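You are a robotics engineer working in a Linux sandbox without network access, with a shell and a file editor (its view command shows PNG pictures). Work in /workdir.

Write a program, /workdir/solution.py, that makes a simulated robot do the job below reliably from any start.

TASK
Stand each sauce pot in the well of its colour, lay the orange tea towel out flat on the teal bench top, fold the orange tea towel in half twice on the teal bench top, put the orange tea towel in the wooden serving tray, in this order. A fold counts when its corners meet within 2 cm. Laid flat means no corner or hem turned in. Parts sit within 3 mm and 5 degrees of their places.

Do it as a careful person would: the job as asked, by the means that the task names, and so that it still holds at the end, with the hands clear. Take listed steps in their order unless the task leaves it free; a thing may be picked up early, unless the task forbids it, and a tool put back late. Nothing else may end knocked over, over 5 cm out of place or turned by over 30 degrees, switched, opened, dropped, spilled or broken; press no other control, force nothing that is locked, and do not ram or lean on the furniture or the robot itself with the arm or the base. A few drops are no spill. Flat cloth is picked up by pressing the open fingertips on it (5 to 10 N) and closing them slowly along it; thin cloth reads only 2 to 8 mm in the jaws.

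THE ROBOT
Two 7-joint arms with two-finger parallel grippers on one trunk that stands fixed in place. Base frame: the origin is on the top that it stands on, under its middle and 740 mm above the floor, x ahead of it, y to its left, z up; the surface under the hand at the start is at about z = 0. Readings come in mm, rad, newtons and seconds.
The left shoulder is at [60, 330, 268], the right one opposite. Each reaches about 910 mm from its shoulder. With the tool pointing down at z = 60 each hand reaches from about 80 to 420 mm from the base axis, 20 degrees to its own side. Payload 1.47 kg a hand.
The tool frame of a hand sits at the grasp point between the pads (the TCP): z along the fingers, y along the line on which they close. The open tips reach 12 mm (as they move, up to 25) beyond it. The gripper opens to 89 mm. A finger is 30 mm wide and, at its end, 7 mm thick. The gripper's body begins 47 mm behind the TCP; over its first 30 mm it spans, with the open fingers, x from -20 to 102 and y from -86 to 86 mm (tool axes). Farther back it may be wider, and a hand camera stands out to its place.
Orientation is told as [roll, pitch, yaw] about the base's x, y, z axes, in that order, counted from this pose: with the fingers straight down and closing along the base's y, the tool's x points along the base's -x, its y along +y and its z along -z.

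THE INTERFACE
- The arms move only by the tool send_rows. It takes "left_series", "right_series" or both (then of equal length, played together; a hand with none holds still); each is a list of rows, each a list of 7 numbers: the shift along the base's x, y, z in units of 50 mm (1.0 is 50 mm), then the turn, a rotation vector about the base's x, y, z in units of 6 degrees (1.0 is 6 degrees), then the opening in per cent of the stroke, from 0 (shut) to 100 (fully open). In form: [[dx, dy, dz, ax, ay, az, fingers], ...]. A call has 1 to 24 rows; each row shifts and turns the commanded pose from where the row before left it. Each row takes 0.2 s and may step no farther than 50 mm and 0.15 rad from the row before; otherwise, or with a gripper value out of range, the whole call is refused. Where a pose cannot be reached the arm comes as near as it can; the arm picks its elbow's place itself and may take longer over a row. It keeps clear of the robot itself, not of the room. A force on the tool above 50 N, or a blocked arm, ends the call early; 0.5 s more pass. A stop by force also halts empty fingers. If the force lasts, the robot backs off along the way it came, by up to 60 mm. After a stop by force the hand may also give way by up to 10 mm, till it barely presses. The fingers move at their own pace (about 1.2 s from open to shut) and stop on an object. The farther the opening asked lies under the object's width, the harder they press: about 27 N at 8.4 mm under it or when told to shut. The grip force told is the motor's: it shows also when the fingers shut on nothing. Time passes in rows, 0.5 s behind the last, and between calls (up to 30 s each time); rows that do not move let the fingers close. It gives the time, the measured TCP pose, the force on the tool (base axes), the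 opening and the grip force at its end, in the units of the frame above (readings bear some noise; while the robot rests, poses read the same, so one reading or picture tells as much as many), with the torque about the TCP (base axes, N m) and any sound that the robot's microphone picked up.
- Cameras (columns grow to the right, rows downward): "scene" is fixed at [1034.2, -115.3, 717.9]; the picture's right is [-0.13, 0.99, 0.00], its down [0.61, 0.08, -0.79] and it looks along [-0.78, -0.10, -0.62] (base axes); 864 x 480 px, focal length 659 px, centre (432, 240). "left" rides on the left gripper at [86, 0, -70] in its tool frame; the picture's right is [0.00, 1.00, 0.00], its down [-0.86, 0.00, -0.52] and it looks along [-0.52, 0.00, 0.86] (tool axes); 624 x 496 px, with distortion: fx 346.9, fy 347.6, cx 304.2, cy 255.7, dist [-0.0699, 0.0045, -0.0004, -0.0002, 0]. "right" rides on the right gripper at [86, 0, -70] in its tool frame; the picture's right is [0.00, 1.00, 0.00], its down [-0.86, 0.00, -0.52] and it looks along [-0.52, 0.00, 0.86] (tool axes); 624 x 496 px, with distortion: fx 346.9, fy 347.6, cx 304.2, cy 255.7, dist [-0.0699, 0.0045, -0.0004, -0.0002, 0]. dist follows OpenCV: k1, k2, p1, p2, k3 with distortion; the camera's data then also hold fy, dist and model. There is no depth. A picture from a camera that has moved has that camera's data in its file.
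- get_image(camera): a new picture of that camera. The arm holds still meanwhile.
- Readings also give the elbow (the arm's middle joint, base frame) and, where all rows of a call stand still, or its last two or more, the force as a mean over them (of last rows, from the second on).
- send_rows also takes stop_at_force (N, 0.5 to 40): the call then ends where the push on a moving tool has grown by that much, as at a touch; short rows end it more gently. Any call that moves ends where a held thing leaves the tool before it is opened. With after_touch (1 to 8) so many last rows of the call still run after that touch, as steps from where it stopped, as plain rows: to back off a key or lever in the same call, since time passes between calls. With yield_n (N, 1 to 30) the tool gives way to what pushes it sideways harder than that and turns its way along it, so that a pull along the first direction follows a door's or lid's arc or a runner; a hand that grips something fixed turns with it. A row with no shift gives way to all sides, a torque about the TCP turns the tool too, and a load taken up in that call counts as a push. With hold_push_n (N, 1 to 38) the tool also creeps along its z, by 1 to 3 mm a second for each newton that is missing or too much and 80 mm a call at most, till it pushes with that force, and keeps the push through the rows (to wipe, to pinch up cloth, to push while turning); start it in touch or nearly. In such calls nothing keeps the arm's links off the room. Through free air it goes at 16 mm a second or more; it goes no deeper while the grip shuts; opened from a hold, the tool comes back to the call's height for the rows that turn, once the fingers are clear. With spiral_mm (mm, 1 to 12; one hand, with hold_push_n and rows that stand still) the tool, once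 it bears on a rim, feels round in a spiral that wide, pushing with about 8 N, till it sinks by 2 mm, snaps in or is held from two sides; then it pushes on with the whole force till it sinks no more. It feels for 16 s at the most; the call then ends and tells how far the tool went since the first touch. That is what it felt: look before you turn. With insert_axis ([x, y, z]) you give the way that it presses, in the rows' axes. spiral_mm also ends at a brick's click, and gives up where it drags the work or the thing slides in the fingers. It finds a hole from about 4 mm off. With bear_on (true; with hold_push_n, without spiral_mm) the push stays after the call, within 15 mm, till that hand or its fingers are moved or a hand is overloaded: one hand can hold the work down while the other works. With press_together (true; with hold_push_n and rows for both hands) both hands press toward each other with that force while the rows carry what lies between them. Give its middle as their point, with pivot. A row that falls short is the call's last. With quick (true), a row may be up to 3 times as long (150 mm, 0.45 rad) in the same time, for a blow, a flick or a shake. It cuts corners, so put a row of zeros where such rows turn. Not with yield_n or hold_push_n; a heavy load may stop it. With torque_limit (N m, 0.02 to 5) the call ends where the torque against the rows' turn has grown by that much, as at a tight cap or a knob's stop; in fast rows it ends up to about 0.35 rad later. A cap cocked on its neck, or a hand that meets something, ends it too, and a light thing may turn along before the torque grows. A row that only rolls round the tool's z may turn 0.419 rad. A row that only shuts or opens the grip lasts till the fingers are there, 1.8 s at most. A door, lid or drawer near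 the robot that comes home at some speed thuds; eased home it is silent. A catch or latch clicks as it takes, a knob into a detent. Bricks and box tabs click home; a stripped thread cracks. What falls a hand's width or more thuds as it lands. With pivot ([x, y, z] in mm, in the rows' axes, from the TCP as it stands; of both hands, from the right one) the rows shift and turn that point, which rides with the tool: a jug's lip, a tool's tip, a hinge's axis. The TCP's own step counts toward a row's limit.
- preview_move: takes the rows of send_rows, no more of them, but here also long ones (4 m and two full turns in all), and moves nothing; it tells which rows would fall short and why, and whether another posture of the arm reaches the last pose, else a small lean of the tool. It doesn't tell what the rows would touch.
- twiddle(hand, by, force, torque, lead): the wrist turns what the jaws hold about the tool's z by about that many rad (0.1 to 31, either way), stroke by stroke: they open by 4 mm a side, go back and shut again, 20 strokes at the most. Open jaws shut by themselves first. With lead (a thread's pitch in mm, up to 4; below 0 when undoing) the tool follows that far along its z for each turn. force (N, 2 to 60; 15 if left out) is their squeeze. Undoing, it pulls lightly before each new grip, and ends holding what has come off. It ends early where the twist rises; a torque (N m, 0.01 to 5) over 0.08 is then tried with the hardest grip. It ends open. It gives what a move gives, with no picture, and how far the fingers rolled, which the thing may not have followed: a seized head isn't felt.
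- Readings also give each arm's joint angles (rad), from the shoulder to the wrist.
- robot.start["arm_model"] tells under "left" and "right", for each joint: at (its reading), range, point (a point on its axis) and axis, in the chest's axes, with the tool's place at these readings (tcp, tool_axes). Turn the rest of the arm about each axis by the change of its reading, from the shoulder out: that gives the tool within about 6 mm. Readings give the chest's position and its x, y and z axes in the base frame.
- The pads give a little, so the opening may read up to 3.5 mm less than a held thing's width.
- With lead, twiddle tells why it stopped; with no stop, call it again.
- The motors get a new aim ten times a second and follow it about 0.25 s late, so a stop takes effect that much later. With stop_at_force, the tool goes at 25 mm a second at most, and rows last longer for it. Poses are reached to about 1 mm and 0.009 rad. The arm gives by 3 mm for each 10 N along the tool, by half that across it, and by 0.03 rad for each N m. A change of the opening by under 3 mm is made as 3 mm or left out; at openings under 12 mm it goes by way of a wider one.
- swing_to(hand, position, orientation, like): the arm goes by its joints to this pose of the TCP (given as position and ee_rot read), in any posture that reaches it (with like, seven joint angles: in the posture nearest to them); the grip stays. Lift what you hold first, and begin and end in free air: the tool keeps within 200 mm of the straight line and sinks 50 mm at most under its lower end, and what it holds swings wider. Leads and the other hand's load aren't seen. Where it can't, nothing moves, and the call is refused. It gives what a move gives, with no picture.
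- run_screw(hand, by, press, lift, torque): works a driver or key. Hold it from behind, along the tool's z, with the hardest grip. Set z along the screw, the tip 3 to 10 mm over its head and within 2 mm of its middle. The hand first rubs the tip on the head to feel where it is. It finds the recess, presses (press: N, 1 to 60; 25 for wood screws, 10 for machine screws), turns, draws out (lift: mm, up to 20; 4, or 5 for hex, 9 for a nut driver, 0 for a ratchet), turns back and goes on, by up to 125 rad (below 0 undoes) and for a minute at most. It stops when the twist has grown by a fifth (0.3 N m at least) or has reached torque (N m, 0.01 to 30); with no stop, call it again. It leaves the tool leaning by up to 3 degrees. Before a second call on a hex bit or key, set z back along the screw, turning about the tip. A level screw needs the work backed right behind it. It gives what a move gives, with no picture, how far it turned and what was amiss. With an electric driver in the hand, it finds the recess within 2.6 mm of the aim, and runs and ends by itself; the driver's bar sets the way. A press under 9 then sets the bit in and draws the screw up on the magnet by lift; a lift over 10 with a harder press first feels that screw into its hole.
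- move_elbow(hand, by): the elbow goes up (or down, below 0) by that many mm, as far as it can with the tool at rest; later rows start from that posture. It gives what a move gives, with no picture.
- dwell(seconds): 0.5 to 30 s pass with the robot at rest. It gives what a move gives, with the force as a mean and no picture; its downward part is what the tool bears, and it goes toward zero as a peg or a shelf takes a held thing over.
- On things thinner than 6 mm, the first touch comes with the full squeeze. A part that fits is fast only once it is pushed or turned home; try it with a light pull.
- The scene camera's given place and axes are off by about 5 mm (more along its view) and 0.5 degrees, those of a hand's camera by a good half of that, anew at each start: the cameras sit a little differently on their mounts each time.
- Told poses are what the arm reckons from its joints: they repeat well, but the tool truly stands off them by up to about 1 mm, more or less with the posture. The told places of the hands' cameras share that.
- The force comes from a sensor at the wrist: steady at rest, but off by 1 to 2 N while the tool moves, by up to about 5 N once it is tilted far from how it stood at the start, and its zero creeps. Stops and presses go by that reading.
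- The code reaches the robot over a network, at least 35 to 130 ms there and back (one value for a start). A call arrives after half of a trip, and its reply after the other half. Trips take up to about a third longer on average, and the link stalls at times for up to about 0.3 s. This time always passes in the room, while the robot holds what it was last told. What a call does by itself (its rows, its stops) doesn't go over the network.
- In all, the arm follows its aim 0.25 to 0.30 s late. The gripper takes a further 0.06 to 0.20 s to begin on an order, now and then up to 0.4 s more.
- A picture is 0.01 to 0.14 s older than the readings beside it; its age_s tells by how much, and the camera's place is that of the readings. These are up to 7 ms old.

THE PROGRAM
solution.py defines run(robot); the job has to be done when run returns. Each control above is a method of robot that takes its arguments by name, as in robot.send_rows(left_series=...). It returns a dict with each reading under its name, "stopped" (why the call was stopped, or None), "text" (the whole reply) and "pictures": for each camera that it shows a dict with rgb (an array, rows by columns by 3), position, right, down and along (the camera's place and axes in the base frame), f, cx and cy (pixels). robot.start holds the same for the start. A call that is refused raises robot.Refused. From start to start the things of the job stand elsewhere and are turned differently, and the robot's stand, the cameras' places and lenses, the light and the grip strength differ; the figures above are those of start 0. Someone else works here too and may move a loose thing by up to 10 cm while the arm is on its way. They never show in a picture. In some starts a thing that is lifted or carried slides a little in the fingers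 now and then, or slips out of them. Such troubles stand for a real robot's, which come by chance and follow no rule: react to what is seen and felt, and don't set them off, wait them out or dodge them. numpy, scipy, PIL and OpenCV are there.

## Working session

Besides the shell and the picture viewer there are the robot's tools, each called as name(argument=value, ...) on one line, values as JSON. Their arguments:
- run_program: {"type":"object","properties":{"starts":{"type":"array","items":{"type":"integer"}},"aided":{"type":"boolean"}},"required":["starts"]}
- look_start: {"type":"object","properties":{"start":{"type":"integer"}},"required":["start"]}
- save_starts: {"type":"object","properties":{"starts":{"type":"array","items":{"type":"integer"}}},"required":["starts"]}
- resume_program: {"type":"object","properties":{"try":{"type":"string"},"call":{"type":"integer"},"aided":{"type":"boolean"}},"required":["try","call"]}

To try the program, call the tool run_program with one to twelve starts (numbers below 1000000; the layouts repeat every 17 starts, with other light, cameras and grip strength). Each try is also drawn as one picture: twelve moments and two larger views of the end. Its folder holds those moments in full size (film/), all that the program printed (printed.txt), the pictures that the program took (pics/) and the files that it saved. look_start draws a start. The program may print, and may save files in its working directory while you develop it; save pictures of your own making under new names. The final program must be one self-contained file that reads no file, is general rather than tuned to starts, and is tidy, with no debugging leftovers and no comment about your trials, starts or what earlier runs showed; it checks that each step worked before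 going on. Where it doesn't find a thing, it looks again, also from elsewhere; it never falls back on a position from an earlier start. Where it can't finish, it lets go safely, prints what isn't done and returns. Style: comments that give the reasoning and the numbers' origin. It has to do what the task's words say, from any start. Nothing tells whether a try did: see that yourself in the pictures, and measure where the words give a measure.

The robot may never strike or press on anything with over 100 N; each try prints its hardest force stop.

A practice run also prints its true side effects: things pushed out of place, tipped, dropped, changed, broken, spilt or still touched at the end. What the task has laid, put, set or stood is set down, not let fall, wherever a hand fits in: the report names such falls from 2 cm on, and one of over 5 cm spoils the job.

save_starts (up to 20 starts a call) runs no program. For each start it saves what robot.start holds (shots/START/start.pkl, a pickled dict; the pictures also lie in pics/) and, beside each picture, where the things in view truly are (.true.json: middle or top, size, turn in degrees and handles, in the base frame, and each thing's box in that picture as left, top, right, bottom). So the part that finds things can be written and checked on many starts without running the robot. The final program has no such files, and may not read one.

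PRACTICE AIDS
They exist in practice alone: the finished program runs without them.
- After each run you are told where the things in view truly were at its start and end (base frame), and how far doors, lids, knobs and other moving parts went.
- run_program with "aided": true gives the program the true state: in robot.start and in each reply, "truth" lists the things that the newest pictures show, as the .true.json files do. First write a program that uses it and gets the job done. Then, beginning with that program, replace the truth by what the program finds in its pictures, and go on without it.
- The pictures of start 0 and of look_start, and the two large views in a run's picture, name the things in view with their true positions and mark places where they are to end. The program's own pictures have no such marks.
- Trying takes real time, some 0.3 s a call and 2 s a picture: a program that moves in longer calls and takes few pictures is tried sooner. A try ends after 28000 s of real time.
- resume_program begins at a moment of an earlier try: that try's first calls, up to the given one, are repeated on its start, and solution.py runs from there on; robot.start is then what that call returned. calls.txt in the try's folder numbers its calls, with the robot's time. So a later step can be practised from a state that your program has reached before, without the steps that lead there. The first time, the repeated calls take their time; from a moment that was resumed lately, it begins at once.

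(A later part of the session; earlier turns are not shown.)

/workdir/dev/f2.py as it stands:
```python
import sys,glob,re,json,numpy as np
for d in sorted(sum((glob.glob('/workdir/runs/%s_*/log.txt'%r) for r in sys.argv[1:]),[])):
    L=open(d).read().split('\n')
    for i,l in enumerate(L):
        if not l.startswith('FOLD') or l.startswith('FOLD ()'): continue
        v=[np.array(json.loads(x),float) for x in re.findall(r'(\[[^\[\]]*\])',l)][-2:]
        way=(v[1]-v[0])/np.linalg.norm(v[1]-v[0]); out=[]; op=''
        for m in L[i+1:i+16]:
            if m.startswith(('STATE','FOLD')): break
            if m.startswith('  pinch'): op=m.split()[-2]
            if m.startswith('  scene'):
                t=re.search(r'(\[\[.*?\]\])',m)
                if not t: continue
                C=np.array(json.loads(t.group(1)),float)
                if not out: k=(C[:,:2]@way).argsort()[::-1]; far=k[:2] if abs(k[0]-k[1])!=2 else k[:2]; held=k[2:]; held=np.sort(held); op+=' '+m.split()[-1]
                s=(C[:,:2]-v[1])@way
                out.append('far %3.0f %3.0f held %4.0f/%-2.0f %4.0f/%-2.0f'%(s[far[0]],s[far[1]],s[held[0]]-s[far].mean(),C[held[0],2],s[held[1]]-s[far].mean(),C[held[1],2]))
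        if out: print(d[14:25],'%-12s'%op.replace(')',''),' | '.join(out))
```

```bash
cd /workdir; sed -n 520,1100p dev/p4_towel.py
```

```text
        spot = inner if not tip.corner and seen.depth(inner) > 28 else tip.spot
        LOG("  next", tip, dist(tip.place, held), laid * (held - tip.place) @ AHEAD)
        if (320 < dist(tip.place, held) < 430 and laid * (held - tip.place) @ AHEAD > 100
                and self.pinch({self.lead: self.pinch_pose(self.lead, spot, heading(held - spot))})):
            LOG("FLATTEN", "next", self.now["time"])
            self.lay_by_hem(-laid)

    def start_afresh(self, seen, likely=np.zeros(2)):
        self.lays = []
        if self.take_end(self.lead, seen, self.best_end(seen, likely)) and self.trail():
            self.by_opposite_corners()

    def drag_out(self, seen, a, b, lacking):
        """Drags the towel by the side of its frame from a anticlockwise to b. That draws out
        a pleat, and unrolls what is tucked under at the far side, which stays behind on the bench."""
        outward, long_side = -left_of(unit(b - a)), dist(a, b) > (LONG + SHORT) / 2
        lines = [(a + b) / 2 + s * unit(b - a) for s in ((-120, 120) if long_side else (0,))]
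        spots = [seen.points[seen.nearest(p)] - 22 * outward for p in lines]
        hand = self.lead if outward @ self.side > 0 else self.aid
        poses = self.hands_at(spots, 12.0) if long_side else {hand: self.either_way(hand, spots[0], heading(outward) + 90, 12.0)}
        runs = [run for run in np.arange(min(lacking + 50, 100), 19.0, -10.0)
                if self.room_at(at(np.linspace(a, b, 9) + run * outward, 5)) > 5]
        LOG("TIDY drag", long_side, outward, lacking, runs[:1], self.now["time"])
        if not (runs and all(poses.values()) and min(depth_in(self.bench, p + 45 * outward) for p in spots) > 0
                and self.come_down(poses, 12.0, seen)):
            return False
        self.drag(poses, outward, runs[0], 12.0)
        return True

    def stroke_corner(self, seen, k):
        """Strokes a corner that is turned over on top back out, and presses its kink flat."""
        before, corner, after = seen.frame[[k - 1, k, (k + 1) % 4]]
        outward = unit(unit(corner - before) + unit(corner - after))
        edge = seen.points[seen.nearest(corner)]
        reach = seen.cuts[k] + 18
        hand = self.lead if (corner - seen.middle) @ self.side > 0 else self.aid
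        pose = self.either_way(hand, edge - reach * outward, heading(outward) + 90, 12.0)
        LOG("TIDY corner", hand, edge, seen.cuts[k], self.now["time"])
        if not self.come_down({hand: pose}, 12.0, seen):
            return False
        self.go(self.shifted([hand], (0.0, seen.z + 4), (reach * outward, seen.z + 4)), 9.0)
        self.rub([hand], 5.0, outward, (6.0, 12.0, 0.0, 2))
        self.release([hand])
        return True

    def tidy(self, seen):
        """Works on a small flaw of a towel that lies open; tells whether there was one to try.
        Each remedy is tried once after a lay, a drag across the towel twice."""
        lacking = flaws(seen)
        self.shares.append(seen.share)
        stalled = len(self.shares) > 2 and seen.share < min(0.9, self.shares[-3] + 0.04)
        if seen.share < 0.72 or lacking[1] > 70 or lacking[2:].max() > 45 or stalled:
            return False
        sides = [(seen.frame[k], seen.frame[(k + 1) % 4]) for k in range(4)]
        nearest = min(range(4), key=lambda k: depth_in(self.bench, np.mean(sides[k], axis=0)))
        remedies = [(self.drag_out, *sides[nearest - 2], overhang(seen))] if overhang(seen) else []
        for flaw, pair in ((1, (0, 2)), (0, (1, 3))):
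            # First by a true hem; of two, by the one that led the lay and has the pleat behind it.
            pair = sorted(pair, key=lambda k: (seen.hem_share(*sides[k], STRIPE_IN[1 - flaw]) < 0.5,
                                               -sum(self.lays[-1:]) * (sides[k][0] + sides[k][1])[0]))
            remedies += [(self.drag_out, *sides[k], lacking[flaw]) for k in pair * (1 + flaw) if lacking[flaw]]
        for k in np.nonzero(lacking[2:])[0]:
            remedies += [(self.stroke_corner, k), (self.drag_out, *sides[2 if k < 2 else 0], lacking[2 + k])]
        tried = list(self.tidied)
        for remedy, *details in remedies:
            # A side or a corner is known again by the direction in which it lies.
            place = np.mean(details[:2], axis=0) if remedy == self.drag_out else seen.frame[details[0]]
            name = int(np.round(heading((place - seen.box[0]) / (SHORT, LONG)) / 45)) % 8
            if name in tried:
                tried.remove(name)
                continue
            self.tidied.append(name)
            if remedy(seen, *details):
                return True
        return False

    def flatten(self, seen):
        """One step toward a flat towel. Where lays from a hem lead nowhere, it starts afresh."""
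        trailed, self.trailed = self.trailed, False
        if self.tidy(seen):
            return
        hem = len(self.lays) < (6 if seen.share > 0.7 else 3) and self.long_hem(seen)
        LOG("FLATTEN", "hem" if hem else "trailed" if trailed else "heap", self.now["time"])
        lacking = flaws(seen)
        if not hem:
            self.start_afresh(seen, -self.side * trailed)
        elif not self.pinch(hem[0], seen):
            self.lays.append(hem[1])
        elif not lacking[:2].any() and 0 < lacking.max() <= 12:
            # A corner's tip that stroking did not mend is kinked under; on the other face it is on top.
            LOG("  turnover")
            self.turn_over(-hem[1])
        else:
            self.lay_by_hem(hem[1])


# ------------------------------------------------- folding and putting it away

# For taking an end of the strip. Its two layers hold a finger so far off the bench, by the
# roll at which both fingers share a push; the outer one comes down so far beside them.
EDGE_PUSH, EDGE_GAP, TWO_LAYERS, BESIDE = 18.0, 54.0, 1.5, 5.0

# The folded towel's lowest hems lie so far from the outside of its crease. They are slid so far
# over the bench's front edge and taken there; the crease then hangs so far under the fingertips.
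OVERHANG, HANG = 30.0, 182.0
SLIDE_GAP = 76.0

# The fingertips' run from the tray's middle, and their height over its floor, that lay it there.
LANDING = ((-103, HANG + 50), (-103, HANG + 2), (-80, HANG - 12), (-10, 108), (46, 50), (76, 20))


def edge_dip(gap, drop):
    """The roll that keeps one fingertip so much lower than the other, up to 10 degrees."""
    return min(10.0, np.degrees(np.arcsin(min(1.0, drop / (gap + 7)))))


# A step starts from the towel folded so often, seen from that distance with its rim at that height.
Step = namedtuple("Step", "do folds distance z aim")


class TowelJob(Flatten):
    """Folds the flat towel and puts it in the tray."""

    def __init__(self, robot):
        super().__init__(robot)
        self.open_end = AHEAD      # the direction from the second crease to the hems
        self.length = LONG / 2     # and how far apart they are
        self.front = None          # the x of the bench's front edge
        self.refolds = 0

    def open_corner(self, seen):
        """The folded towel's corner where the cloth's four corners lie, and the directions
        of its long and its short side from there."""
        out = seen.axis(self.open_end)
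        axes = np.array([out, self.side[1] * left_of(out)])
        return seen.box[0] + seen.box[2] @ axes / 2, -axes

    def is_folded(self, seen, times, in_tray=False):
        """Whether the outline is that of the towel folded so many times. Where two corners miss
        each other by 20 mm, a side grows by half of that, or an end by all of it."""
        if times == 0:
            return not (flaws(seen).any() or overhang(seen))
        size, hanging = np.array([LONG / times, SHORT / 2]), times == 2 and not in_tray and overhang(seen) > 0
        # Against wood, the pale stripes on the creases do not show; nor do hems past the bench's edge.
        hidden = np.array((18.0, 6.0) if in_tray else (OVERHANG + 15, 0.0) if hanging else (0.0, 0.0))
        lacking = size - hidden - seen.spans.min(axis=1)
        if np.any(seen.spans.max(axis=1) > size + (14, 12)) or lacking.max() > 20 or seen.cuts.max() > 20:
            return False
        if times == 1:
            return True
        # The stripes tell how far the top layer's corner stays behind; they read 3 to 8 mm too much.
        corner, axes = self.open_corner(seen)
        behind = axes @ (seen.weave(corner, *axes, range(-6, 7, 3), 16, ((13, 100), (9, 90)))[1] - corner) - (3, 6)
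        worst = max(lacking.max(), seen.cuts.max(), 0 if hanging else behind.max())
        LOG("  packet", lacking, behind, seen.cuts.max(), seen.face())
        # Lower layers are hidden, so the first folds must keep well within the 20 mm.
        return (worst < 14 and seen.face() > 0.77) or (self.refolds > 1 and worst < 17 and seen.face() > 0.7)

    def strip_paths(self, place, half):
        """Ways for the two hands, `half` either side of their middle, to lay the hanging towel as a strip
        round that place, the best first. It hangs 135 mm. Lowered past the bench's edge and drawn
        back over it, no corner can land tucked under."""
        crease = place[0] - 67
        shapes = [[(self.front + out, 185), (self.front + out, 85), (self.front - 60, 70), (crease, 7)] for out in (50, 32)]
        for shape in shapes + [[(crease + 170, 185), (crease + 150, 125), (crease, 7)]]:
            swept = Grid((crease, place[1] - LONG / 2), (shape[0][0], place[1] + LONG / 2 + 1), 20.0).xy.reshape(-1, 2)
            paths = {h: [(at((x, place[1]) + sign * half * self.side, z), self.yaw) for x, z in shape]
                     for h, sign in ((self.aid, -1), (self.lead, 1))}
            if self.room_at(at(swept, 5)) > 15 and all(self.tips_at(h, *point) for h in paths for point in paths[h]):
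                yield paths

    def strip_place(self):
        """Where the strip is easiest to lay and to fold again, also if it lands 15 mm off."""
        def cost(place):
            paths = next(self.strip_paths(place, LONG / 2 - 18), None)
            if paths is None or depth_in(self.bench, rectangle(place, 0, np.array([SHORT / 2, LONG]))).min() < 20:
                return np.inf
            ends = [(place + off + LONG / 2 * self.side, place + off - LONG / 2 * self.side) for off in (0, -15 * (AHEAD + self.side))]
            folds = [min((plan[0] for plan in self.fold_plans(*pair)), default=100) for pair in ends]
            leans = [np.linalg.norm(self.tips_at(h, *path[-1]).lean) for h, path in paths.items()]
            return sum(folds) + sum(leans) / 5 + dist(place, self.middle) / 30 + 8 * (len(paths[self.lead]) < 4)

        places = self.middle + Grid((-20, -60), (81, 61), 20.0).xy[:, ::2].reshape(-1, 2)
        best = min(places, key=cost)
        LOG("  strip", best, cost(best), self.now["time"])
        return best

    def fold_lengthwise(self, seen):
        """Pinched at both ends of its middle line and lifted, the two halves hang side by
        side, and they stay so when the towel is laid down with a drag."""
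        middle, _, size = seen.box
        along, poses, place = seen.axis(self.side), {}, self.strip_place()
        for hand, sign in ((self.aid, -1), (self.lead, 1)):
            rim = seen.points[(seen.points - middle) @ along * sign > size[0] / 2 - 60]
            across = (rim - middle) @ left_of(along)
            spot = middle + sign * (size[0] / 2 - 18) * along + (across.min() + across.max()) / 2 * left_of(along)
            poses[hand] = self.pinch_pose(hand, spot, heading(-along))
        if not (self.pinch(poses, seen) and self.lift(HANDS, 185.0, 25.0)):
            return False
        self.last_seen = place
        for paths in self.strip_paths(place, dist(*(self.tips(h)[:2] for h in HANDS)) / 2):
            poses = self.tip_poses(paths)
            if poses and self.reaches(poses):
                LOG("  comb", [p for p, _ in paths[self.lead]])
                if not (self.haul({h: path[:1] for h, path in paths.items()}, 25.0)
                        and self.haul({h: path[1:] for h, path in paths.items()}, 18.0)):
                    return False
                self.release(HANDS, -45 * AHEAD, 32.0)
                return True
        return False

    def edge_pose(self, hand, edge, inward, turn, drop=TWO_LAYERS, gap=EDGE_GAP):
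        """The hand astride the middle of an end, its outer finger beside the cloth and
        lower than the inner one by the cloth's thickness."""
        spot = edge + (gap / 2 - BESIDE) * inward
        pose = self.pinch_pose(hand, spot, heading(inward) + turn, gap)
        return pose and dipped(pose, at(spot, 8 + drop), gap, -inward, edge_dip(gap, drop))

    def pinch_edge(self, hand, inward, drop=TWO_LAYERS):
        """The hand slides as it closes, so that the inner finger pins both layers while the
        outer one sweeps them up. The lower layer slips away unless both fingers press hard,
        and they share the push only within half a millimetre of roll. So the hand closes in
        steps, and each time the torque tells how to roll for a little more on the inner one."""
        here, gap, wide = self.pose(hand), self.gap[hand], self.gap[hand]
        self.send({hand: [row(here, here, gap)] * 2})
        free = self.wrench(hand)

        def stance():
            return dipped(here, at((wide - gap) / 2 * inward, 0), gap, -inward, edge_dip(gap, drop))

        last = stance()
        stopped = self.send({hand: [row(last, last, gap)] * 7}, hold_push_n=EDGE_PUSH)
        trace = []
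        for attempt in range(20):
            force, torque = self.wrench(hand) - free
            moment = 1000 * torque[:2] @ left_of(inward) + tip_length(gap) * force[:2] @ inward
            excess = np.clip(moment / max(force[2], 3.0) / (gap / 2 + 3.5), -1.3, 1.3) + 0.15
            trace.append('%.0f/%.2f:%.2f(%.0f)' % (self.opening(hand), drop, excess, force[2]))
            if stopped or gap < 16:
                break
            drop = max(0.0, drop - 0.35 * excess)
            gap -= 5.0 * (gap < wide or abs(excess) < 0.4 or attempt > 6)
            self.gap[hand], rows, last = gap, [row(last, stance(), gap)], stance()
            stopped = self.send({hand: rows + [row(last, last, gap)] * 3}, hold_push_n=EDGE_PUSH)
        LOG("  balance", " ".join(trace))
        return self.close_on([hand], -inward, [(-gap / 2, 0.0, edge_dip(gap, drop), 3)], push=EDGE_PUSH)

    def fold_plans(self, edge, far):
        """The ways to take the strip's end from `edge` over to `far` on a flat arc: the cost, the
        hand, its pose at the start and its way points. The held part stands up in the fingers,
        so they stop that much short, and 10 mm more for the cloth that the crease takes."""
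        way, held = unit(far - edge), EDGE_GAP - BESIDE
        start, end = edge + held * way, far - (held + 10) * way
        radius = dist(start, end) / 2
        arc = [at(start + radius * (1 - x) * way, 10 + 0.75 * radius * z) for x, z in direction(np.arange(20.0, 181.0, 20.0))]
< truncated lines 256-315 >
....0)
                        self.move({hand: poses[2]}, 9.0)
                        self.rub([hand], 7.0, out)
                        self.release([hand])
                    LOG("  pat", hand, turn, lean)
                    DEBUG_LOOK(self, hand)
                return

    def landings(self, hand, turn):
        """The ways in which this hand can lay the hanging towel in the tray, each with a cost.
        A hand that leans along the hems lets the towel hang askew, so that counts threefold."""
        for end, flip in itertools.product((0, 180), (0, 180)):
            way = direction(self.tray.yaw + end)
            poses = [self.tips_at(hand, at(self.tray.middle + run * way, FLOOR_Z + z), heading(way) + turn + flip, drift=10.0)
                     for run, z in LANDING]
            if not all(poses):
                continue
            cost = np.mean([3 * abs(p.lean[0]) + abs(p.lean[1]) + abs(self.twist(hand, p)) / 30 for p in poses])
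            for dip in range(40, -21, -10):   # leaning back over the towel bends its hems least
                last = dipped(poses[-1], at(self.tray.middle + LANDING[-1][0] * way, FLOOR_Z + LANDING[-1][1] - 4), 0.0, way, dip)
                if self.in_reach(hand, last) and self.room_in_tray(last, 8.0) > 5:
                    yield cost + flip - dip / 4, way, poses[:-1] + [last]
                    break

    def slide_track(self, start, goal):
        """Places of the folded towel from start to goal, 10 mm or 4 degrees apart, that keep it
        off the tray and on the bench; else None. It goes over the edge square and last of all."""
        def margins(place):
            frame = rectangle(place[:2], place[2], np.array([LONG, SHORT]) / 2)
            rim = np.concatenate(np.linspace(frame, np.roll(frame, 1, axis=0), 6))
            return self.room_at(at(rim, 5)), depth_in(self.bench, rim).min()

        near = goal - (OVERHANG + 15, 0, 0)
        vias = [[np.r_[(start + near)[:2] / 2 + bulge * AHEAD, part * start[2]], near]
                for bulge in (0, 35, -35, 70) for part in (0.5, 1.0, 0.0)]
        need = np.minimum((10, -OVERHANG - 15), np.array(margins(start)) - 2)
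        for via in [[]] if np.all(np.abs(goal - start) < (90, 30, 15)) else vias:
            track = [start]
            for place in via + [goal]:
                count = int(max(dist(place[:2], track[-1][:2]) / 10, abs(place[2] - track[-1][2]) / 4)) + 1
                track += list(np.linspace(track[-1], place, count + 1)[1:])
            if all(np.all(margins(place) > need) for place in track):
                return track
        return None

    def scoop_pose(self, hand, edge, turn, out, z, gap=STROKE, upper=0.0):
        """The hand leaning back over the bench's front edge as far as the arm reaches, since a
        flat pad lifts hems where a steep one crumples them. The tip of its lower pad is `out` mm
        beyond the point `edge` and at the height z, or higher to keep the other at `upper`."""
        for lean in range(48, 21, -2):
            cos, sin = direction(lean)
            place = at(edge + (out - gap / 2 * cos) * AHEAD, max(z, upper - gap * sin) - 7 * sin)
            pose = dipped(Pose(np.zeros(3), turn), place, gap, AHEAD, lean)
            if self.in_reach(hand, pose, 634.0):
                return pose if self.clearance(pose, gap) > 8 else None
        return None

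    def scoop(self, hand, edge, turn):
        """Way points that take the lower finger down past the overhanging hems, which droop by
        15 mm, well under them and up. The upper finger just clears the towel meanwhile."""
        stations = ((OVERHANG + 16, 40, 0), (OVERHANG + 16, -42, 24), (9, -42, 12), (9, -8, 0), (5, 5, 0))
        return [self.scoop_pose(hand, edge, turn, out, z, upper=upper) for out, z, upper in stations]

    def plan_carry(self, start):
        """The easiest way into the tray: the hand, the point on the bench's front edge where it
        takes the towel, its turn there, and the towel's track to that point."""
        plans = []
        for hand, turn in itertools.product(HANDS, (90, -90)):
            landing = min((cost for cost, _, _ in self.landings(hand, turn)), default=None)
            for y in start[1] + np.arange(-600.0, 601.0, 20.0) if landing is not None else ():
                edge = np.array([self.front, y])
                way = self.scoop(hand, edge, turn)
                if all(way) and depth_in(self.bench, edge - 100 * AHEAD) > 85:
                    lacking = max(0.0, 44 - abs(way[2].lean[1]))
                    plans.append((landing + lacking ** 2 / 2 + abs(y - start[1]) / 10 + abs(self.twist(hand, way[2])) / 30, hand, edge, turn))
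        for cost, hand, edge, turn in sorted(plans, key=lambda p: p[0]):
            track = self.slide_track(start, np.r_[edge + (OVERHANG - self.length / 2) * AHEAD, 0.0])
            if track:
                LOG("CARRY", start, cost, hand, edge, turn, [p.lean[1] for p in self.scoop(hand, edge, turn)], len(track), self.now["time"])
                return hand, edge, turn, track
        return None

    def slide(self, seen, track):
        """Two fingertips that press with 6 N take all four layers along the track. The hand
        that gets farthest does it."""
        plans = []
        for hand, turn, lean in itertools.product(HANDS, (90, -90), (0, -10, 10, -20, 20)):
            poses = []
            for x, y, angle in track:
                pose = Pose(np.zeros(3), angle + turn, (lean, 0))
                pose = pose.to(at((x, y) + 10 * direction(angle), 16) - tip_length(SLIDE_GAP) * pose.axes[:, 2])
                if not (self.tips_allowed(hand, pose.p) and self.clearance(pose, SLIDE_GAP) > 8
                        and all(self.in_reach(hand, pose.moved(z * UP)) for z in (-10, 65))):
                    break
                poses.append(pose)
            if len(poses) > 1:
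                ease = len(poses) - abs(lean) / 10 - max(abs(self.twist(hand, p)) for p in poses) / 100
                plans.append((ease, hand, poses))
        if not plans:
            return False
        _, hand, poses = max(plans, key=lambda p: p[0])
        LOG("  slide", hand, poses[0].yaw, poses[0].lean, len(poses), len(track))
        self.park(other(hand))
        self.gap[hand] = SLIDE_GAP
        if self.travel(hand, poses[0].moved(65 * UP)):
            self.prepare(hand, poses)
        if self.come_down({hand: poses[0]}, SLIDE_GAP, seen) and self.rub([hand], 6.0, AHEAD):
            self.send({hand: [row(a, b, SLIDE_GAP) for a, b in zip(poses, poses[1:])]}, hold_push_n=6.0)
            self.last_seen, self.open_end = track[len(poses) - 1][:2], direction(track[len(poses) - 1][2])
        self.release([hand])
        return True

    def take_hems(self, hand, edge, turn, seen):
        """Takes all four overhanging hems by their faces, which shifts no layer, and draws them
        in over the bench. Four layers read 4 to 5 mm. But so may two that are doubled over, so
        a look must also show that nothing is left hanging over the edge."""
        way, self.gap[hand] = self.scoop(hand, edge, turn), STROKE
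        gaps = np.linspace(STROKE, 0.0, 12)
        poses = [self.scoop_pose(hand, edge, turn, 5, 5, gap) for gap in gaps]
        if not (all(poses) and self.travel(hand, way[0]) and seen.still_fits(self.look(hand))):
            return False

        def work_jaws(order):   # the lower finger stays where it is
            self.gap[hand] = gaps[order][-1]
            self.send({hand: [row(a, b, gap) for a, b, gap in zip(poses[order], poses[order][1:], gaps[order][1:])]})

        self.move({hand: way[1]}, 20.0)
        if not self.move({hand: way[2]}, 6.0, stop_at_force=12.0):
            DEBUG_LOOK(self, hand)
            self.move({hand: way[3:]}, 8.0)
            DEBUG_LOOK(self, hand)
            work_jaws(slice(None))
            LOG("  hems", self.opening(hand))
            DEBUG_LOOK(self, hand)
            if self.opening(hand) > 3.0:
                self.move({hand: poses[-1].moved(at(-45 * AHEAD, 60))}, 20.0)
                view = self.look(hand)
                beyond = Grid(edge + (4, -50), edge + (14, 50), 2.0).xy
                LOG("  left", "#%d" % self.pics, view.sample(view.mask["orange"], at(beyond, -4.0)).mean(), self.opening(hand), TRUE(self, "towel"))
                if view.sample(view.mask["orange"], at(beyond, -4.0)).mean() < 0.2:
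                    return True
                self.move({hand: poses[-1]}, 20.0)
            work_jaws(slice(None, None, -1))
        self.move({hand: way[1::-1]}, 12.0)
        return False

    def lay_in_tray(self, hand, turn):
        """Peels the towel off the bench, sets its crease down at one end of the tray and its hems
        at the other. Tells whether it got there."""
        edge, yaw = self.tips(hand)[:2], self.pose(hand).yaw
        if not self.haul({hand: [(at(edge - back * AHEAD, z), yaw) for back, z in ((35, 130), (70, HANG + 45))]}, 25.0):
            return False
        DEBUG_LOOK(self)
        _, way, poses = min(self.landings(hand, turn), key=lambda landing: landing[0])
        LOG("  landing", way, [(p.p, self.twist(hand, p), p.lean) for p in poses[::5]], yaw)
        self.open_end = way
        self.load[hand] = np.array(list(itertools.product((-70, 0, 70), (0,), (60, 130, HANG + 20))), float)
        over = self.travel(hand, poses[0], 25.0) and self.has_cloth(hand)
        self.load[hand] = np.zeros((0, 3))
        DEBUG_LOOK(self)
        if over:
            self.prepare(hand, poses[1:])
        if not over or self.move({hand: poses[1:]}, 14.0):
            return False
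        DEBUG_LOOK(self, hand)
        # The upper finger opens, and the lower one is drawn out from under the hems.
        across, along = poses[-1].axes[:, 1:].T
        opened, self.gap[hand] = poses[-1].moved(-np.sign(across[:2] @ way) * 12 * across), 24.0
        self.move({hand: opened}, 3.0)
        self.move({hand: opened.moved(-35 * along)}, 8.0)
        self.release([hand])
        DEBUG_LOOK(self, hand)
        return True

    def put_in_tray(self, seen):
        """Folded, the towel cannot be pinched up: only its upper layers would come. So it is slid
        till its hems hang over the bench's edge, and taken there."""
        self.stand_pots()   # they are looked at once more, and show where the tray is now
        self.heap = []
        for _ in range(7):
            plan = self.plan_carry(self.packet(seen))
            if plan is None:
                return False
            hand, edge, turn, track = plan
            if np.any(np.abs(track[-1] - track[0]) > (3.5, 1, 5)):
                if not self.slide(seen, track):
                    return False
            elif self.take_hems(hand, edge, turn, seen):
                return self.lay_in_tray(hand, turn)
            self.park(other(hand))
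            seen = self.see_from(hand, self.last_seen, 300.0, turn, 8.0) or self.see_towel(330.0, 8.0)
            self.front = seen.bench_edge(self.front)
            LOG("  front", self.front)
            if not self.is_folded(seen, 2):
                return False
        return False

    def see_tray(self):
        """The towel's outline in the tray, or None if it is not there."""
        hand = self.nearer_hand(self.tray.middle)
        view = self.look_at(hand, at(self.tray.middle, FLOOR_Z), 340.0)
        seen = view and Outline(view, self.tray.box, None, FLOOR_Z + 8)
        LOG("  pic", "#%d" % self.pics, hand, "t", self.now["time"], seen and seen.found and (seen.share, seen.box, seen.spans.min(1), seen.spans.max(1), seen.cuts, depth_in(self.tray.box, seen.points).min()), TRUE(self, "towel"))
        return seen if seen and seen.found and seen.share > 0.04 else None

    def take_from_tray(self, seen):
        """Lifts a towel that did not land well back onto the bench: by its top layer, near the
        corner, so that it unfolds."""
        corner, axes = self.open_corner(seen)
        spot = min(seen.cells, key=lambda p: dist(p, corner + 50 * axes.sum(axis=0)) + dist(p, self.tray.middle) / 3)
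        for hand, twist in itertools.product((self.lead, self.aid), (0, 45, -45, 90, -90)):
            low = self.either_way(hand, spot, self.bearing(hand, spot) + 180 + twist, floor=FLOOR_Z + 6)
            if low is None:
                continue
            self.gap[hand] = PINCH_GAP
            self.park(other(hand))
            if not self.travel(hand, low.moved(90 * UP)):
                continue
            self.move({hand: low}, 6.0, stop_at_force=6.0)
            if self.close_on([hand]):
                self.last_seen = self.middle - 60 * self.side
                for z in (520.0, 470.0, 420.0):
                    goal = self.tips_at(hand, at(self.last_seen, z), self.bearing(hand, self.last_seen) + 180)
                    if goal and self.lift([hand], z) and self.travel(hand, goal):
                        self.go(self.shifted([hand], (80 * self.side, 200), (140 * self.side, 40)), 30.0)
                        break
            return

    def do_towel(self):
        """Each round does a step and then looks whether the towel is as that step should leave
        it, or else as it was before. If it is neither, or a step cannot be done from where
        the towel lies, the work begins again with laying it flat."""
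        self.choose_sides()
        self.front = self.bench[:, 0].max() - 5
        steps = [Step(self.flatten, None, 480.0, 2.0, "laid flat"), Step(self.fold_lengthwise, 0, 480.0, 2.0, "folded"),
                 Step(self.fold_across, 1, 460.0, 5.0, "folded twice"), Step(self.put_in_tray, 2, 330.0, 8.0, "in the tray")]
        stage, done, history = 0, True, []
        for _ in range(120):
            if stage + done == len(steps):
                seen = self.see_tray()
                DEBUG_CORNERS(self, 4, [4])
                if seen and self.is_folded(seen, 2, in_tray=True):
                    LOG("END", self.now["time"], TRUE(self, "towel"))
                    return
                if seen:
                    self.take_from_tray(seen)
                    self.drop_all()
                stage, done, self.refolds = 0, True, self.refolds + 1
            seen = self.see_towel(*steps[stage + done][2:4])
            wanted = stage + done
            stage = next((n for n in (wanted, stage) if n and self.is_folded(seen, steps[n].folds)), 0)
            self.refolds += wanted == 3 and stage == 0
            LOG("STATE", stage, self.now["time"], seen.face() if stage else "")
            history.append(stage)
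            DEBUG_CORNERS(self, stage, history)
            if stage and history[-4:] == [stage] * 4:
                stage = 0
                self.start_afresh(seen)
            else:
                done = steps[stage].do(seen)
            done = done or stage == 0
            self.drop_all()
            DEBUG_LIMIT(self)
        raise GiveUp("the towel is not " + steps[stage].aim)
```

```bash
cd /workdir; sed -n 300,312p dev/p4_towel.py; echo ......; sed -n 772,838p dev/p4_towel.py; cat dev/dbg.py dev/e4.py dev/b.sh
```

```text
        if hand == self.aid:
            yaw = self.yaw + np.clip(wrap(yaw + 180 - self.yaw), -50, 50)
        return next(filter(None, (self.either_way(hand, tip.spot, yaw + turn, gap)
                                  for turn in (0, 25, -25, 50, -50, 75, -75))), None)

    def best_end(self, seen, likely):
        """Of the ends that the lead hand can pinch, the way to the one that sticks out most.
        One that shows a corner's stripes counts for more, as does one toward `likely`."""
        def merit(way):
            tip = seen.tip(way)
            if self.tip_pose(self.lead, tip) is None:
                return -np.inf
            return (dist(tip.place, seen.middle) + 90 * tip.corner + 30 * tip.plain + 60 * way @ likely
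......
        start, end = edge + held * way, far - (held + 10) * way
        radius = dist(start, end) / 2
        arc = [at(start + radius * (1 - x) * way, 10 + 0.75 * radius * z) for x, z in direction(np.arange(20.0, 181.0, 20.0))]
        for hand, turn in itertools.product(HANDS, (90, -90)):
            take = self.edge_pose(hand, edge, way, turn)
            poses = [take and self.tips_at(hand, p, take.yaw, drift=10.0) for p in arc + [at(far + 15 * way, 10)]]
            if all(p and self.clearance(p, 44.0) > 8 for p in poses):
                strain = np.mean([np.linalg.norm(p.lean) + abs(self.twist(hand, p)) / 20 for p in poses])
                yield strain + np.linalg.norm(take.lean), hand, take, poses[:-1]

    def fold_across(self, seen):
        """Takes the lead's end of the strip over to the other end. The fingers let go of the
        held part, and the rear one strokes it out."""
        way = seen.axis(-self.side)
        edge, far, held = seen.end(-way), seen.end(way), EDGE_GAP - BESIDE
        plan = min(self.fold_plans(edge, far), key=lambda plan: plan[0], default=None)
        LOG("FOLD", plan and plan[:2], edge, far, self.now["time"])
        if plan is None:
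            return False
        _, hand, take, poses = plan
        self.stand_off(other(hand))
        if not (self.come_down({hand: take}, EDGE_GAP, seen) and self.pinch_edge(hand, way)) or self.move({hand: poses[:3]}, 25.0):
            return False
        LOG("  lifted", self.opening(hand))
        # Two layers that are neatly doubled read 4 to 5 mm, a bunch over 10. That is put back.
        if not 1.2 < self.opening(hand) < 7.5:
            self.move({hand: poses[1::-1] + [take.to(at(edge + held * way, 9 + tip_length(0.0)))]}, 25.0)
            self.release([hand], -60 * way)
            return False
        if self.move({hand: poses[3:]}, 25.0):
            return False
        DEBUG_LOOK(self, hand)
        self.last_seen, self.open_end, self.length = far - LONG / 4 * way, way, LONG / 2
        here, gap = self.pose(hand), 44.0
        place, self.gap[hand] = self.tips(hand)[:2] + gap / 2 * way, gap
        for run, step in ((-2.0, 4.0), (held + 4, 10.0)):
            self.move({hand: dipped(here, at(place + run * way, 9.0), gap, way, -12.0)}, step)
        self.rub([hand], 6.0, way)
        self.release([hand])
        DEBUG_LOOK(self, hand)
        self.pat(far, way)
        return True

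    def packet(self, seen):
        """The folded towel's middle and the heading of its open end, as one vector."""
        out = self.open_end = seen.axis(self.open_end)
        if depth_in(self.bench, seen.end(out)) > 15:   # else its hems may be out of sight
            self.length = dist(seen.end(out), seen.end(-out))
        return np.r_[seen.end(-out) + self.length / 2 * out, heading(out)]

    def pat(self, hems, out, floor=0.0, gaps=(STROKE,)):
        """A grip leaves the upper hems curled up by as much as 20 mm. The open fingers stroke
        both corners out and press them down, which lasts."""
        for hand, turn, lean in itertools.product(sorted(HANDS, key=lambda h: dist(hems, self.shoulder[h][:2])), (0, 180), (0, 10, -10, 20, -20)):
            pose = Pose(np.zeros(3), heading(out) + turn, (lean, 0))
            strokes = [[pose.to(at(hems - back * out, floor + z + abs(lean) / 4) - tip_length(gap) * pose.axes[:, 2])
                        for back, z in ((65, 70), (65, 14), (20, 11))] for gap in gaps]
            if all(self.tips_allowed(hand, p.p) and self.in_reach(hand, p) and self.room_in_tray(p, STROKE) > 3 for p in strokes[-1]):
                self.park(other(hand))
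                for gap, poses in zip(gaps, strokes):
                    self.gap[hand] = gap
                    if self.travel(hand, poses[0]):
                        self.move({hand: poses[1]}, 20.0)
                        self.move({hand: poses[2]}, 9.0)
                        self.rub([hand], 7.0, out)
                        self.release([hand])
                    LOG("  pat", hand, turn, lean)

import time as _time, traceback as _tb
np.set_printoptions(precision=2, suppress=True, linewidth=200)
def _f(x):
    if isinstance(x, (float, np.floating)): return '%.3g' % x if abs(x) < 100 else '%.0f' % x
    if isinstance(x, np.ndarray):
        m = np.abs(x).max() if x.size else 0
        return str(np.round(x.astype(float), 2).tolist() if m < 5 else np.round(x.astype(float), 1).tolist() if m < 100 else np.round(x).astype(int).tolist()).replace(' ', '')
    if isinstance(x, (tuple, list)): return '(' + ' '.join(map(_f, x)) + ')'
    if isinstance(x, dict): return '{' + ' '.join(_f(np.array(v) if isinstance(v, list) else v) for v in x.values()) + '}'
    return str(x)
def LOG(*a):
    with open('log.txt', 'a') as f: print(*map(_f, a), file=f)
def truth(a, name):
    r = [x for x in a.now.get('truth') or [] if name in x['name']]
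    return r[0] if r else None
def TRUE(a, name):
    t = truth(a, {'red': 'chilli', 'white': 'garlic', 'green': 'mint', 'yellow': 'mango'}.get(name, name))
    return t and {k: v for k, v in t.items() if k in (('own_corners', 'lies_open', 'top_z') if name == 'towel' else ('centre', 'tilt'))}
def DEBUG_LOOK(a, cam='scene'):
    if a.aided: a.look(cam); LOG('  scene', '#%d' % a.pics, a.calls, TRUE(a, 'towel'), [a.opening(h) for h in HANDS])
def DEBUG_LIMIT(a):
    if a.now['time'] > T_LIMIT: raise GiveUp('time')
T_LIMIT = 1150
def DEBUG_CORNERS(a, stage, history):
    t = truth(a, 'towel')
    if not (a.aided and t and stage >= 2 and history[-2:] != [stage] * 2): return
    C = np.array(t['own_corners'], float); mid = np.array(t['centre'][:2], float)
    groups = [C] if stage > 2 else [C[[0, 3]], C[[1, 2]]]
    LOG('SPREAD', stage, [round(max(dist(p, q) for p in g for q in g)) for g in groups], C)
    for g in groups:
        c = g.mean(axis=0); hand = a.nearer_hand(c)
        v = a.look_at(hand, c, 170.0)
        if v: LOG('  close', stage, '#%d' % a.pics, hand, TRUE(a, 'towel'))
class Dbg(TowelJob):
    calls = 0
    def note(self, reply):
        self.calls += 1
        if reply.get('stopped') and 'as was asked' not in reply['stopped']: LOG('   STOP', self.calls, reply['stopped'][:110])
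        for h in HANDS:
            if reply.get(h + '_elbow', [0])[0] < -100: LOG('   ELBOW', self.calls, h, np.array(reply[h + '_elbow']))
        return super().note(reply)
    def reaches(self, paths):
        self.calls += 1
        series = self.rows(paths, step=400.0, row_turn=1.5)
        try: text = self.robot.preview_move(**{h + "_series": r for h, r in series.items()})['text']
        except self.robot.Refused as e: text = 'short REFUSED ' + str(e)
        r = 'short' not in text
        if not r: LOG('   short', self.calls, [(h, p[-1].p, p[-1].yaw, p[-1].lean) for h, p in paths.items()], text[:260].replace('\n', ' '))
        return r
    pics = 0
    def look(self, camera):
        self.pics += 1
        return super().look(camera)
    def travel(self, hand, goal, *a, **k):
        r = super().travel(hand, goal, *a, **k)
        if not r: LOG('   no travel', self.calls, hand, self.pose(hand).p, goal.p, goal.yaw, goal.lean)
        return r
    def move(self, paths, step=48.0, **o):
        r = super().move(paths, step, **o)
        for h, p in paths.items():
            g = p if isinstance(p, Pose) else p[-1]
            if not r and self.off(h, g) > 8: LOG('   OFF', self.calls, h, self.pose(h).p, g.p, g.yaw, g.lean)
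        return r
def main(robot, *steps):
    j = Dbg(robot); j.aided = bool(robot.start.get('truth'))
    try:
        for s in steps: s(j)
    except GiveUp as e: LOG('GIVEUP', e); print('GIVEUP', e)
    except Exception: LOG(_tb.format_exc()); print(_tb.format_exc()[-300:])
    j.drop_all() if hasattr(j, 'lead') else None
    for h in HANDS: j.park(h)
    LOG('done', j.now['time'], _time.process_time())
def run(robot):
    main(robot, Dbg.survey, Dbg.calibrate, Dbg.stand_pots, Dbg.do_towel)
cd /workdir; cat dev/p0_core.py dev/p1_see.py dev/p1t_see.py dev/p2_room.py dev/p3_pots.py dev/p4_towel.py dev/dbg.py "$@" > solution.py; python3 -c "import ast;ast.parse(open(\"solution.py\").read())"; date
```

```bash
cd /workdir; python3 dev/sm.py 074; python3 dev/sm.py 073; python3 dev/f2.py 074
```

```text
68 (0) area[384,-399]|.18H|.23T-|.76L+<35,35/12>|.64L-<15,35/0>|.93d|.98L+<35,35/0>|.84d|.86d
   S1@579
   S2@620 (2 10) F lift12.2
   S2@664 F lift3.6|.25H|.19T-(.24)|.25H-(.54)K+<35,35/12>|.68L-<15,35/0>|.87d|.94?d|.96c|.97c|.97d|.97Lo-|.85d|.85d|.85L+<35,35/0> GIVEUP time 1198
69 (1) ~ GIVEUP no way was found to stand the whi 285
70 (2)  Traceback (most recent call last):
72 (4) area[373,-384]|.16H|.30T|.29T|.25T|.33T|.39L+<35,35/12>|.36H-(.47)K+<35,35/0>|.31H|.34L+<35,35/0>|.78d|.80?d|.81L-<25,35/0>|.84d|.86d|.90d|.93d|.93?d|.93d|.95c|.96Lo-|.85d|.85d|.85L+<35,35/12>|.81d|.93d|.94d|.97c|.98Lo+ GIVEUP time 1176
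73 (5) ~area[328,-234]|.27H-(.56)K+<35,15/12>|.81d|.88????c|.88?L-<35,35/12>|.80?d|.88???d|.90d|.91c|.91?L+<35,15/12>Z|.81d|.85????L-<35,35/0>|.89?????d|.91d|.91c|.91c|.93??L+<35,25/0>|.78?????L-<35,35/0>|.85?????d|.90d|.90c|.91?H|.28T-(.57)|.58H-(.55v)+(.50)K-<35,35/0>|.86?????d|.94d|.95L+<35,25/0>|.93?????d|.94L-<35,35/0>|.85?????d|.93d GIVEUP time 1160
74 (6) !~~~area[358,-348]|.23H|.31T-(.51)|.53L+<35,35/12>|.67L|.69L+<35,35/12>|.72d|.88L|.82L+<35,35/0>
   S1@995
   S2@1046 (10 6) F lift4.4|.26H-(.53) GIVEUP time 1205
77 (9) area[358,-256]|.23H|.31T-(.61)|.62H|.31T|.32T-(.48)|.50L+<35,35/0>|.57H|.41T~-(.58v)+(.51)K-<35,35/0>|.91d|.93d|.95??d|.96d|.98c
   S1@811
   S2@849 (4 5) F lift4
   S3@908 (21) C~ C C h4 land (18) END 1013 {27 [[290,519,17],[296,511,7],[ 1016
78 (10) area[358,-370]|.26H|.35T|.39T|.39T|.32T|.36T|.33T|.41T|.48T-(.48)K+<35,35/0>|.74d|.78L|.76H-(.52)K+<35,35/0>|.81d|.83d|.87d|.88d|.88L-<35,35/0>|.85d|.85d|.86L+<35,35/0>|.77d|.83d|.84d|.84L+<35,35/12> GIVEUP time 1203
79 (11) area[369,25]|.20H|.32T-(.55v)+(.50)K-<35,35/12>|.90d|.95d|.97L+|.33H-(.57)|.58L+|.35H|.37T|.36T-(.52)|.54L+|.24H|.44T-(.53)|.54H-(.54)K+|.29H-(.54)K+<35,35/12>|.42L+ GIVEUP time 1174
80 (12) area[317,-260]|.25H|.28T-(.49)|.52H-(.53)K+<35,25/12>|.70L-<35,35/0>|.93?d|.94????L+<35,25/12>|.72d|.72L-<35,35/12>|.72?d|.72L+<35,25/12>|.71L-<35,35/0>|.94?c|.94d|.94H-(.54)K+<35,25/0>|.80d|.85d|.87d|.89L-<35,35/12>|.72?d|.71L+<35,25/12>|.72L-<35,35/12>|.72?d|.72L+<35,25/0> GIVEUP time 1171
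81 (13) area[313,-319]|.25H|.37T|.41T-(.53)K+<35,35/0>|.69H|.31H-(.48)K+<35,35/12>|.37H-(.51v)+(.50)K-<35,35/0>|.96d|.99c|.99c
   S1@819
   S2@860 (2 8) F lift4.4|.25H~|.26H-(.53)K+<35,35/0>|.79d|.81d|.84d|.88?d|.88d|.87L-<35,35/0> GIVEUP time 1189
83 (15) ~area[362,-352]|.20H~|.30H-(.48)K+<35,35/0>|.45H|.28T|.31T|.24L+<35,35/12>|.29H-(.53)K+<35,35/0>|.91d|.93d|.93d|.93d|.93d|.93d|.94c|.95L-<35,35/0>|.94d
   S1@822
   S2@865 (3 11) F lift3.7
   S3@923 (6) C C C h6.1 land (11) END 1021 {29 [[324,414,23],[325,414,16], 1025
51 (0) ~!~area[328,-332]|.18H|.34T~|.47L+|.29H-|.58H|.33T-|.46H-|.51L+|.34H-|.41H-|.42H-|.51H|.25T- GIVEUP time 1184
53 (2)  GIVEUP not in their wells: red 582
55 (4) ~area[376,-386]|.17H|.33T-|.56H|.35T~|.24H-|.55H|.33T-|.57L+|.89d|.96d|.97d|.97c|.98L|.96L-|.84d|.86d|.86L+|.84?d|.97c
   S1@859
   S2@895 (5 17) F0
   S2@910 F0
   S2@910 F0
   S2@910-|.58H-|.59L+|.66L- GIVEUP time 1168
56 (5) area[332,-234]|.28H-|.58L+|.82d|.86d|.94?d|.97d|.96d
   S1@373
   S2@406 (10 8) F
   S3@470 (69) C~|.22H|.25T-|.52L+|.75d|.91???d|.89d|.90L-|.87d|.93???c|.95c|.96L|.97d|.97c|.97d
   S1@874
   S2@910 (9 9) F|.28H-|.58L+|.74?d|.76?d|.77L-|.82????d GIVEUP time 1170
57 (6) area[354,-356]|.23H-|.44H-|.49H-|.54L+|.77L-|.71L+|.78d|.83d|.96c|.96L+|.85d|.86d|.87L-|.76d|.76d|.75H-|.55L+|.56H-|.57H|.24T|.31T-|.64L+|.74d|.73d|.74L- GIVEUP time 1194
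58 (7) area[358,-370]|.25H-|.47H-|.55H-|.57H-|.57L+|.66L-|.91d|.92d|.95d|.95d|.96d|.96c
   S1@728
   S2@762 (5 8) F
   S3@824 (9) C~ C C h4.7 land (15) END 933 {24 [[452,-38,16],[439,-46,18],[ 937
60 (9) area[358,-252]|.22H|.32T-|.58L+|.65L-|.82d|.87???d|.92d|.91c|.92?L+|.89d|.94d|.94d|.95d
   S1@570
   S2@610 (73 8) F
   S3@670 (86) C C C h4.9 land (87)|.17H|.30T-|.36H|.23T-|.54H|.28T- GIVEUP time 1200
62 (11) area[358,-9]|.19H|.33T-|.70L+|.89?d|.96d|.97d|.96d|.97c|.96d|.97d|.97L+!|.27H-|.50L+|.82?d|.89d|.90d|.90L~|.70L-|.94d|.95d|.96d|.96d|.96d|.96d|.97L+!|.27H-|.51H-|.75d|.82d|.82d|.82L+ GIVEUP time 1187
63 (12) area[321,-248]|.27H|.32T|.29T|.38L+|.66L-|.84?d|.93??L+|.72H-|.45H-|.41H-|.48H-|.48H|.29T-|.39H-|.46H-|.59L+|.67H-|.57L+ GIVEUP time 1188
64 (13) area[310,-319]|.25H|.33T-|.59H-|.36H-|.38H-|.35H-|.35H-|.35H|.32T|.35T|.35H|.42T-|.45L+|.75L-|.76d|.79d|.92d|.96?c
   S1@1049
   S2@1089 (25 5) F
   S3@1145 (30)
   S3@1154 GIVEUP time 1164
65 (14) ~~area[369,-381]|.19H|.35T-|.31H-|.65L+|.82d|.84d|.93?d|.96d|.96d|.97L|.93L+|.83d|.85d|.90?d|.94d|.95d|.97c|.97d|.98d|.98L-|.95d|.98c|.99d
   S1@841
   S2@874 (4 8) F
   S3@934 (9) C C h5.1 land (8) END 1019 {23 [[299,-55,14],[303,-53,7],[ 1023
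67 (16) area[358,-352]|.20H~|.18H|.33T|.32T-|.58H~|.21H|.19T-|.56L+|.76d|.81d|.87d|.90d|.97c
   S1@592
   S2@630 (6 6) F
   S3@690 (18) C~ C C h4.5 land (20)|.18H|.21T|.18T|.13T|.16T|.10T|.14T|.19T-! GIVEUP time 1204
074_start68 6.1 3.6      far  -5  -6 held  -66/24  -53/31 | far  45  44 held   22/10    4/11 | far  46  45 held   22/3     4/6 
074_start74 6.8 4.4      far  -1  -7 held  -51/13  -53/14 | far  -0  -4 held  -13/17    7/13 | far  12   7 held   -9/16    8/9 
074_start77 8.4 4.4      far -13 -17 held  -60/14  -60/23 | far -13 -17 held    1/13   17/3  | far -13 -17 held   13/13   18/2 
074_start81 6.8 4.4      far  -5  -7 held  -75/28  -73/28 | far   1  -1 held   18/4    -3/14 | far   1  -1 held   18/4    -2/12
074_start83 6.1 3.7      far  -2 -12 held  -82/31  -82/37 | far  -0  -5 held    2/6     1/7  | far  -0  -4 held    1/5    -1/5 
```

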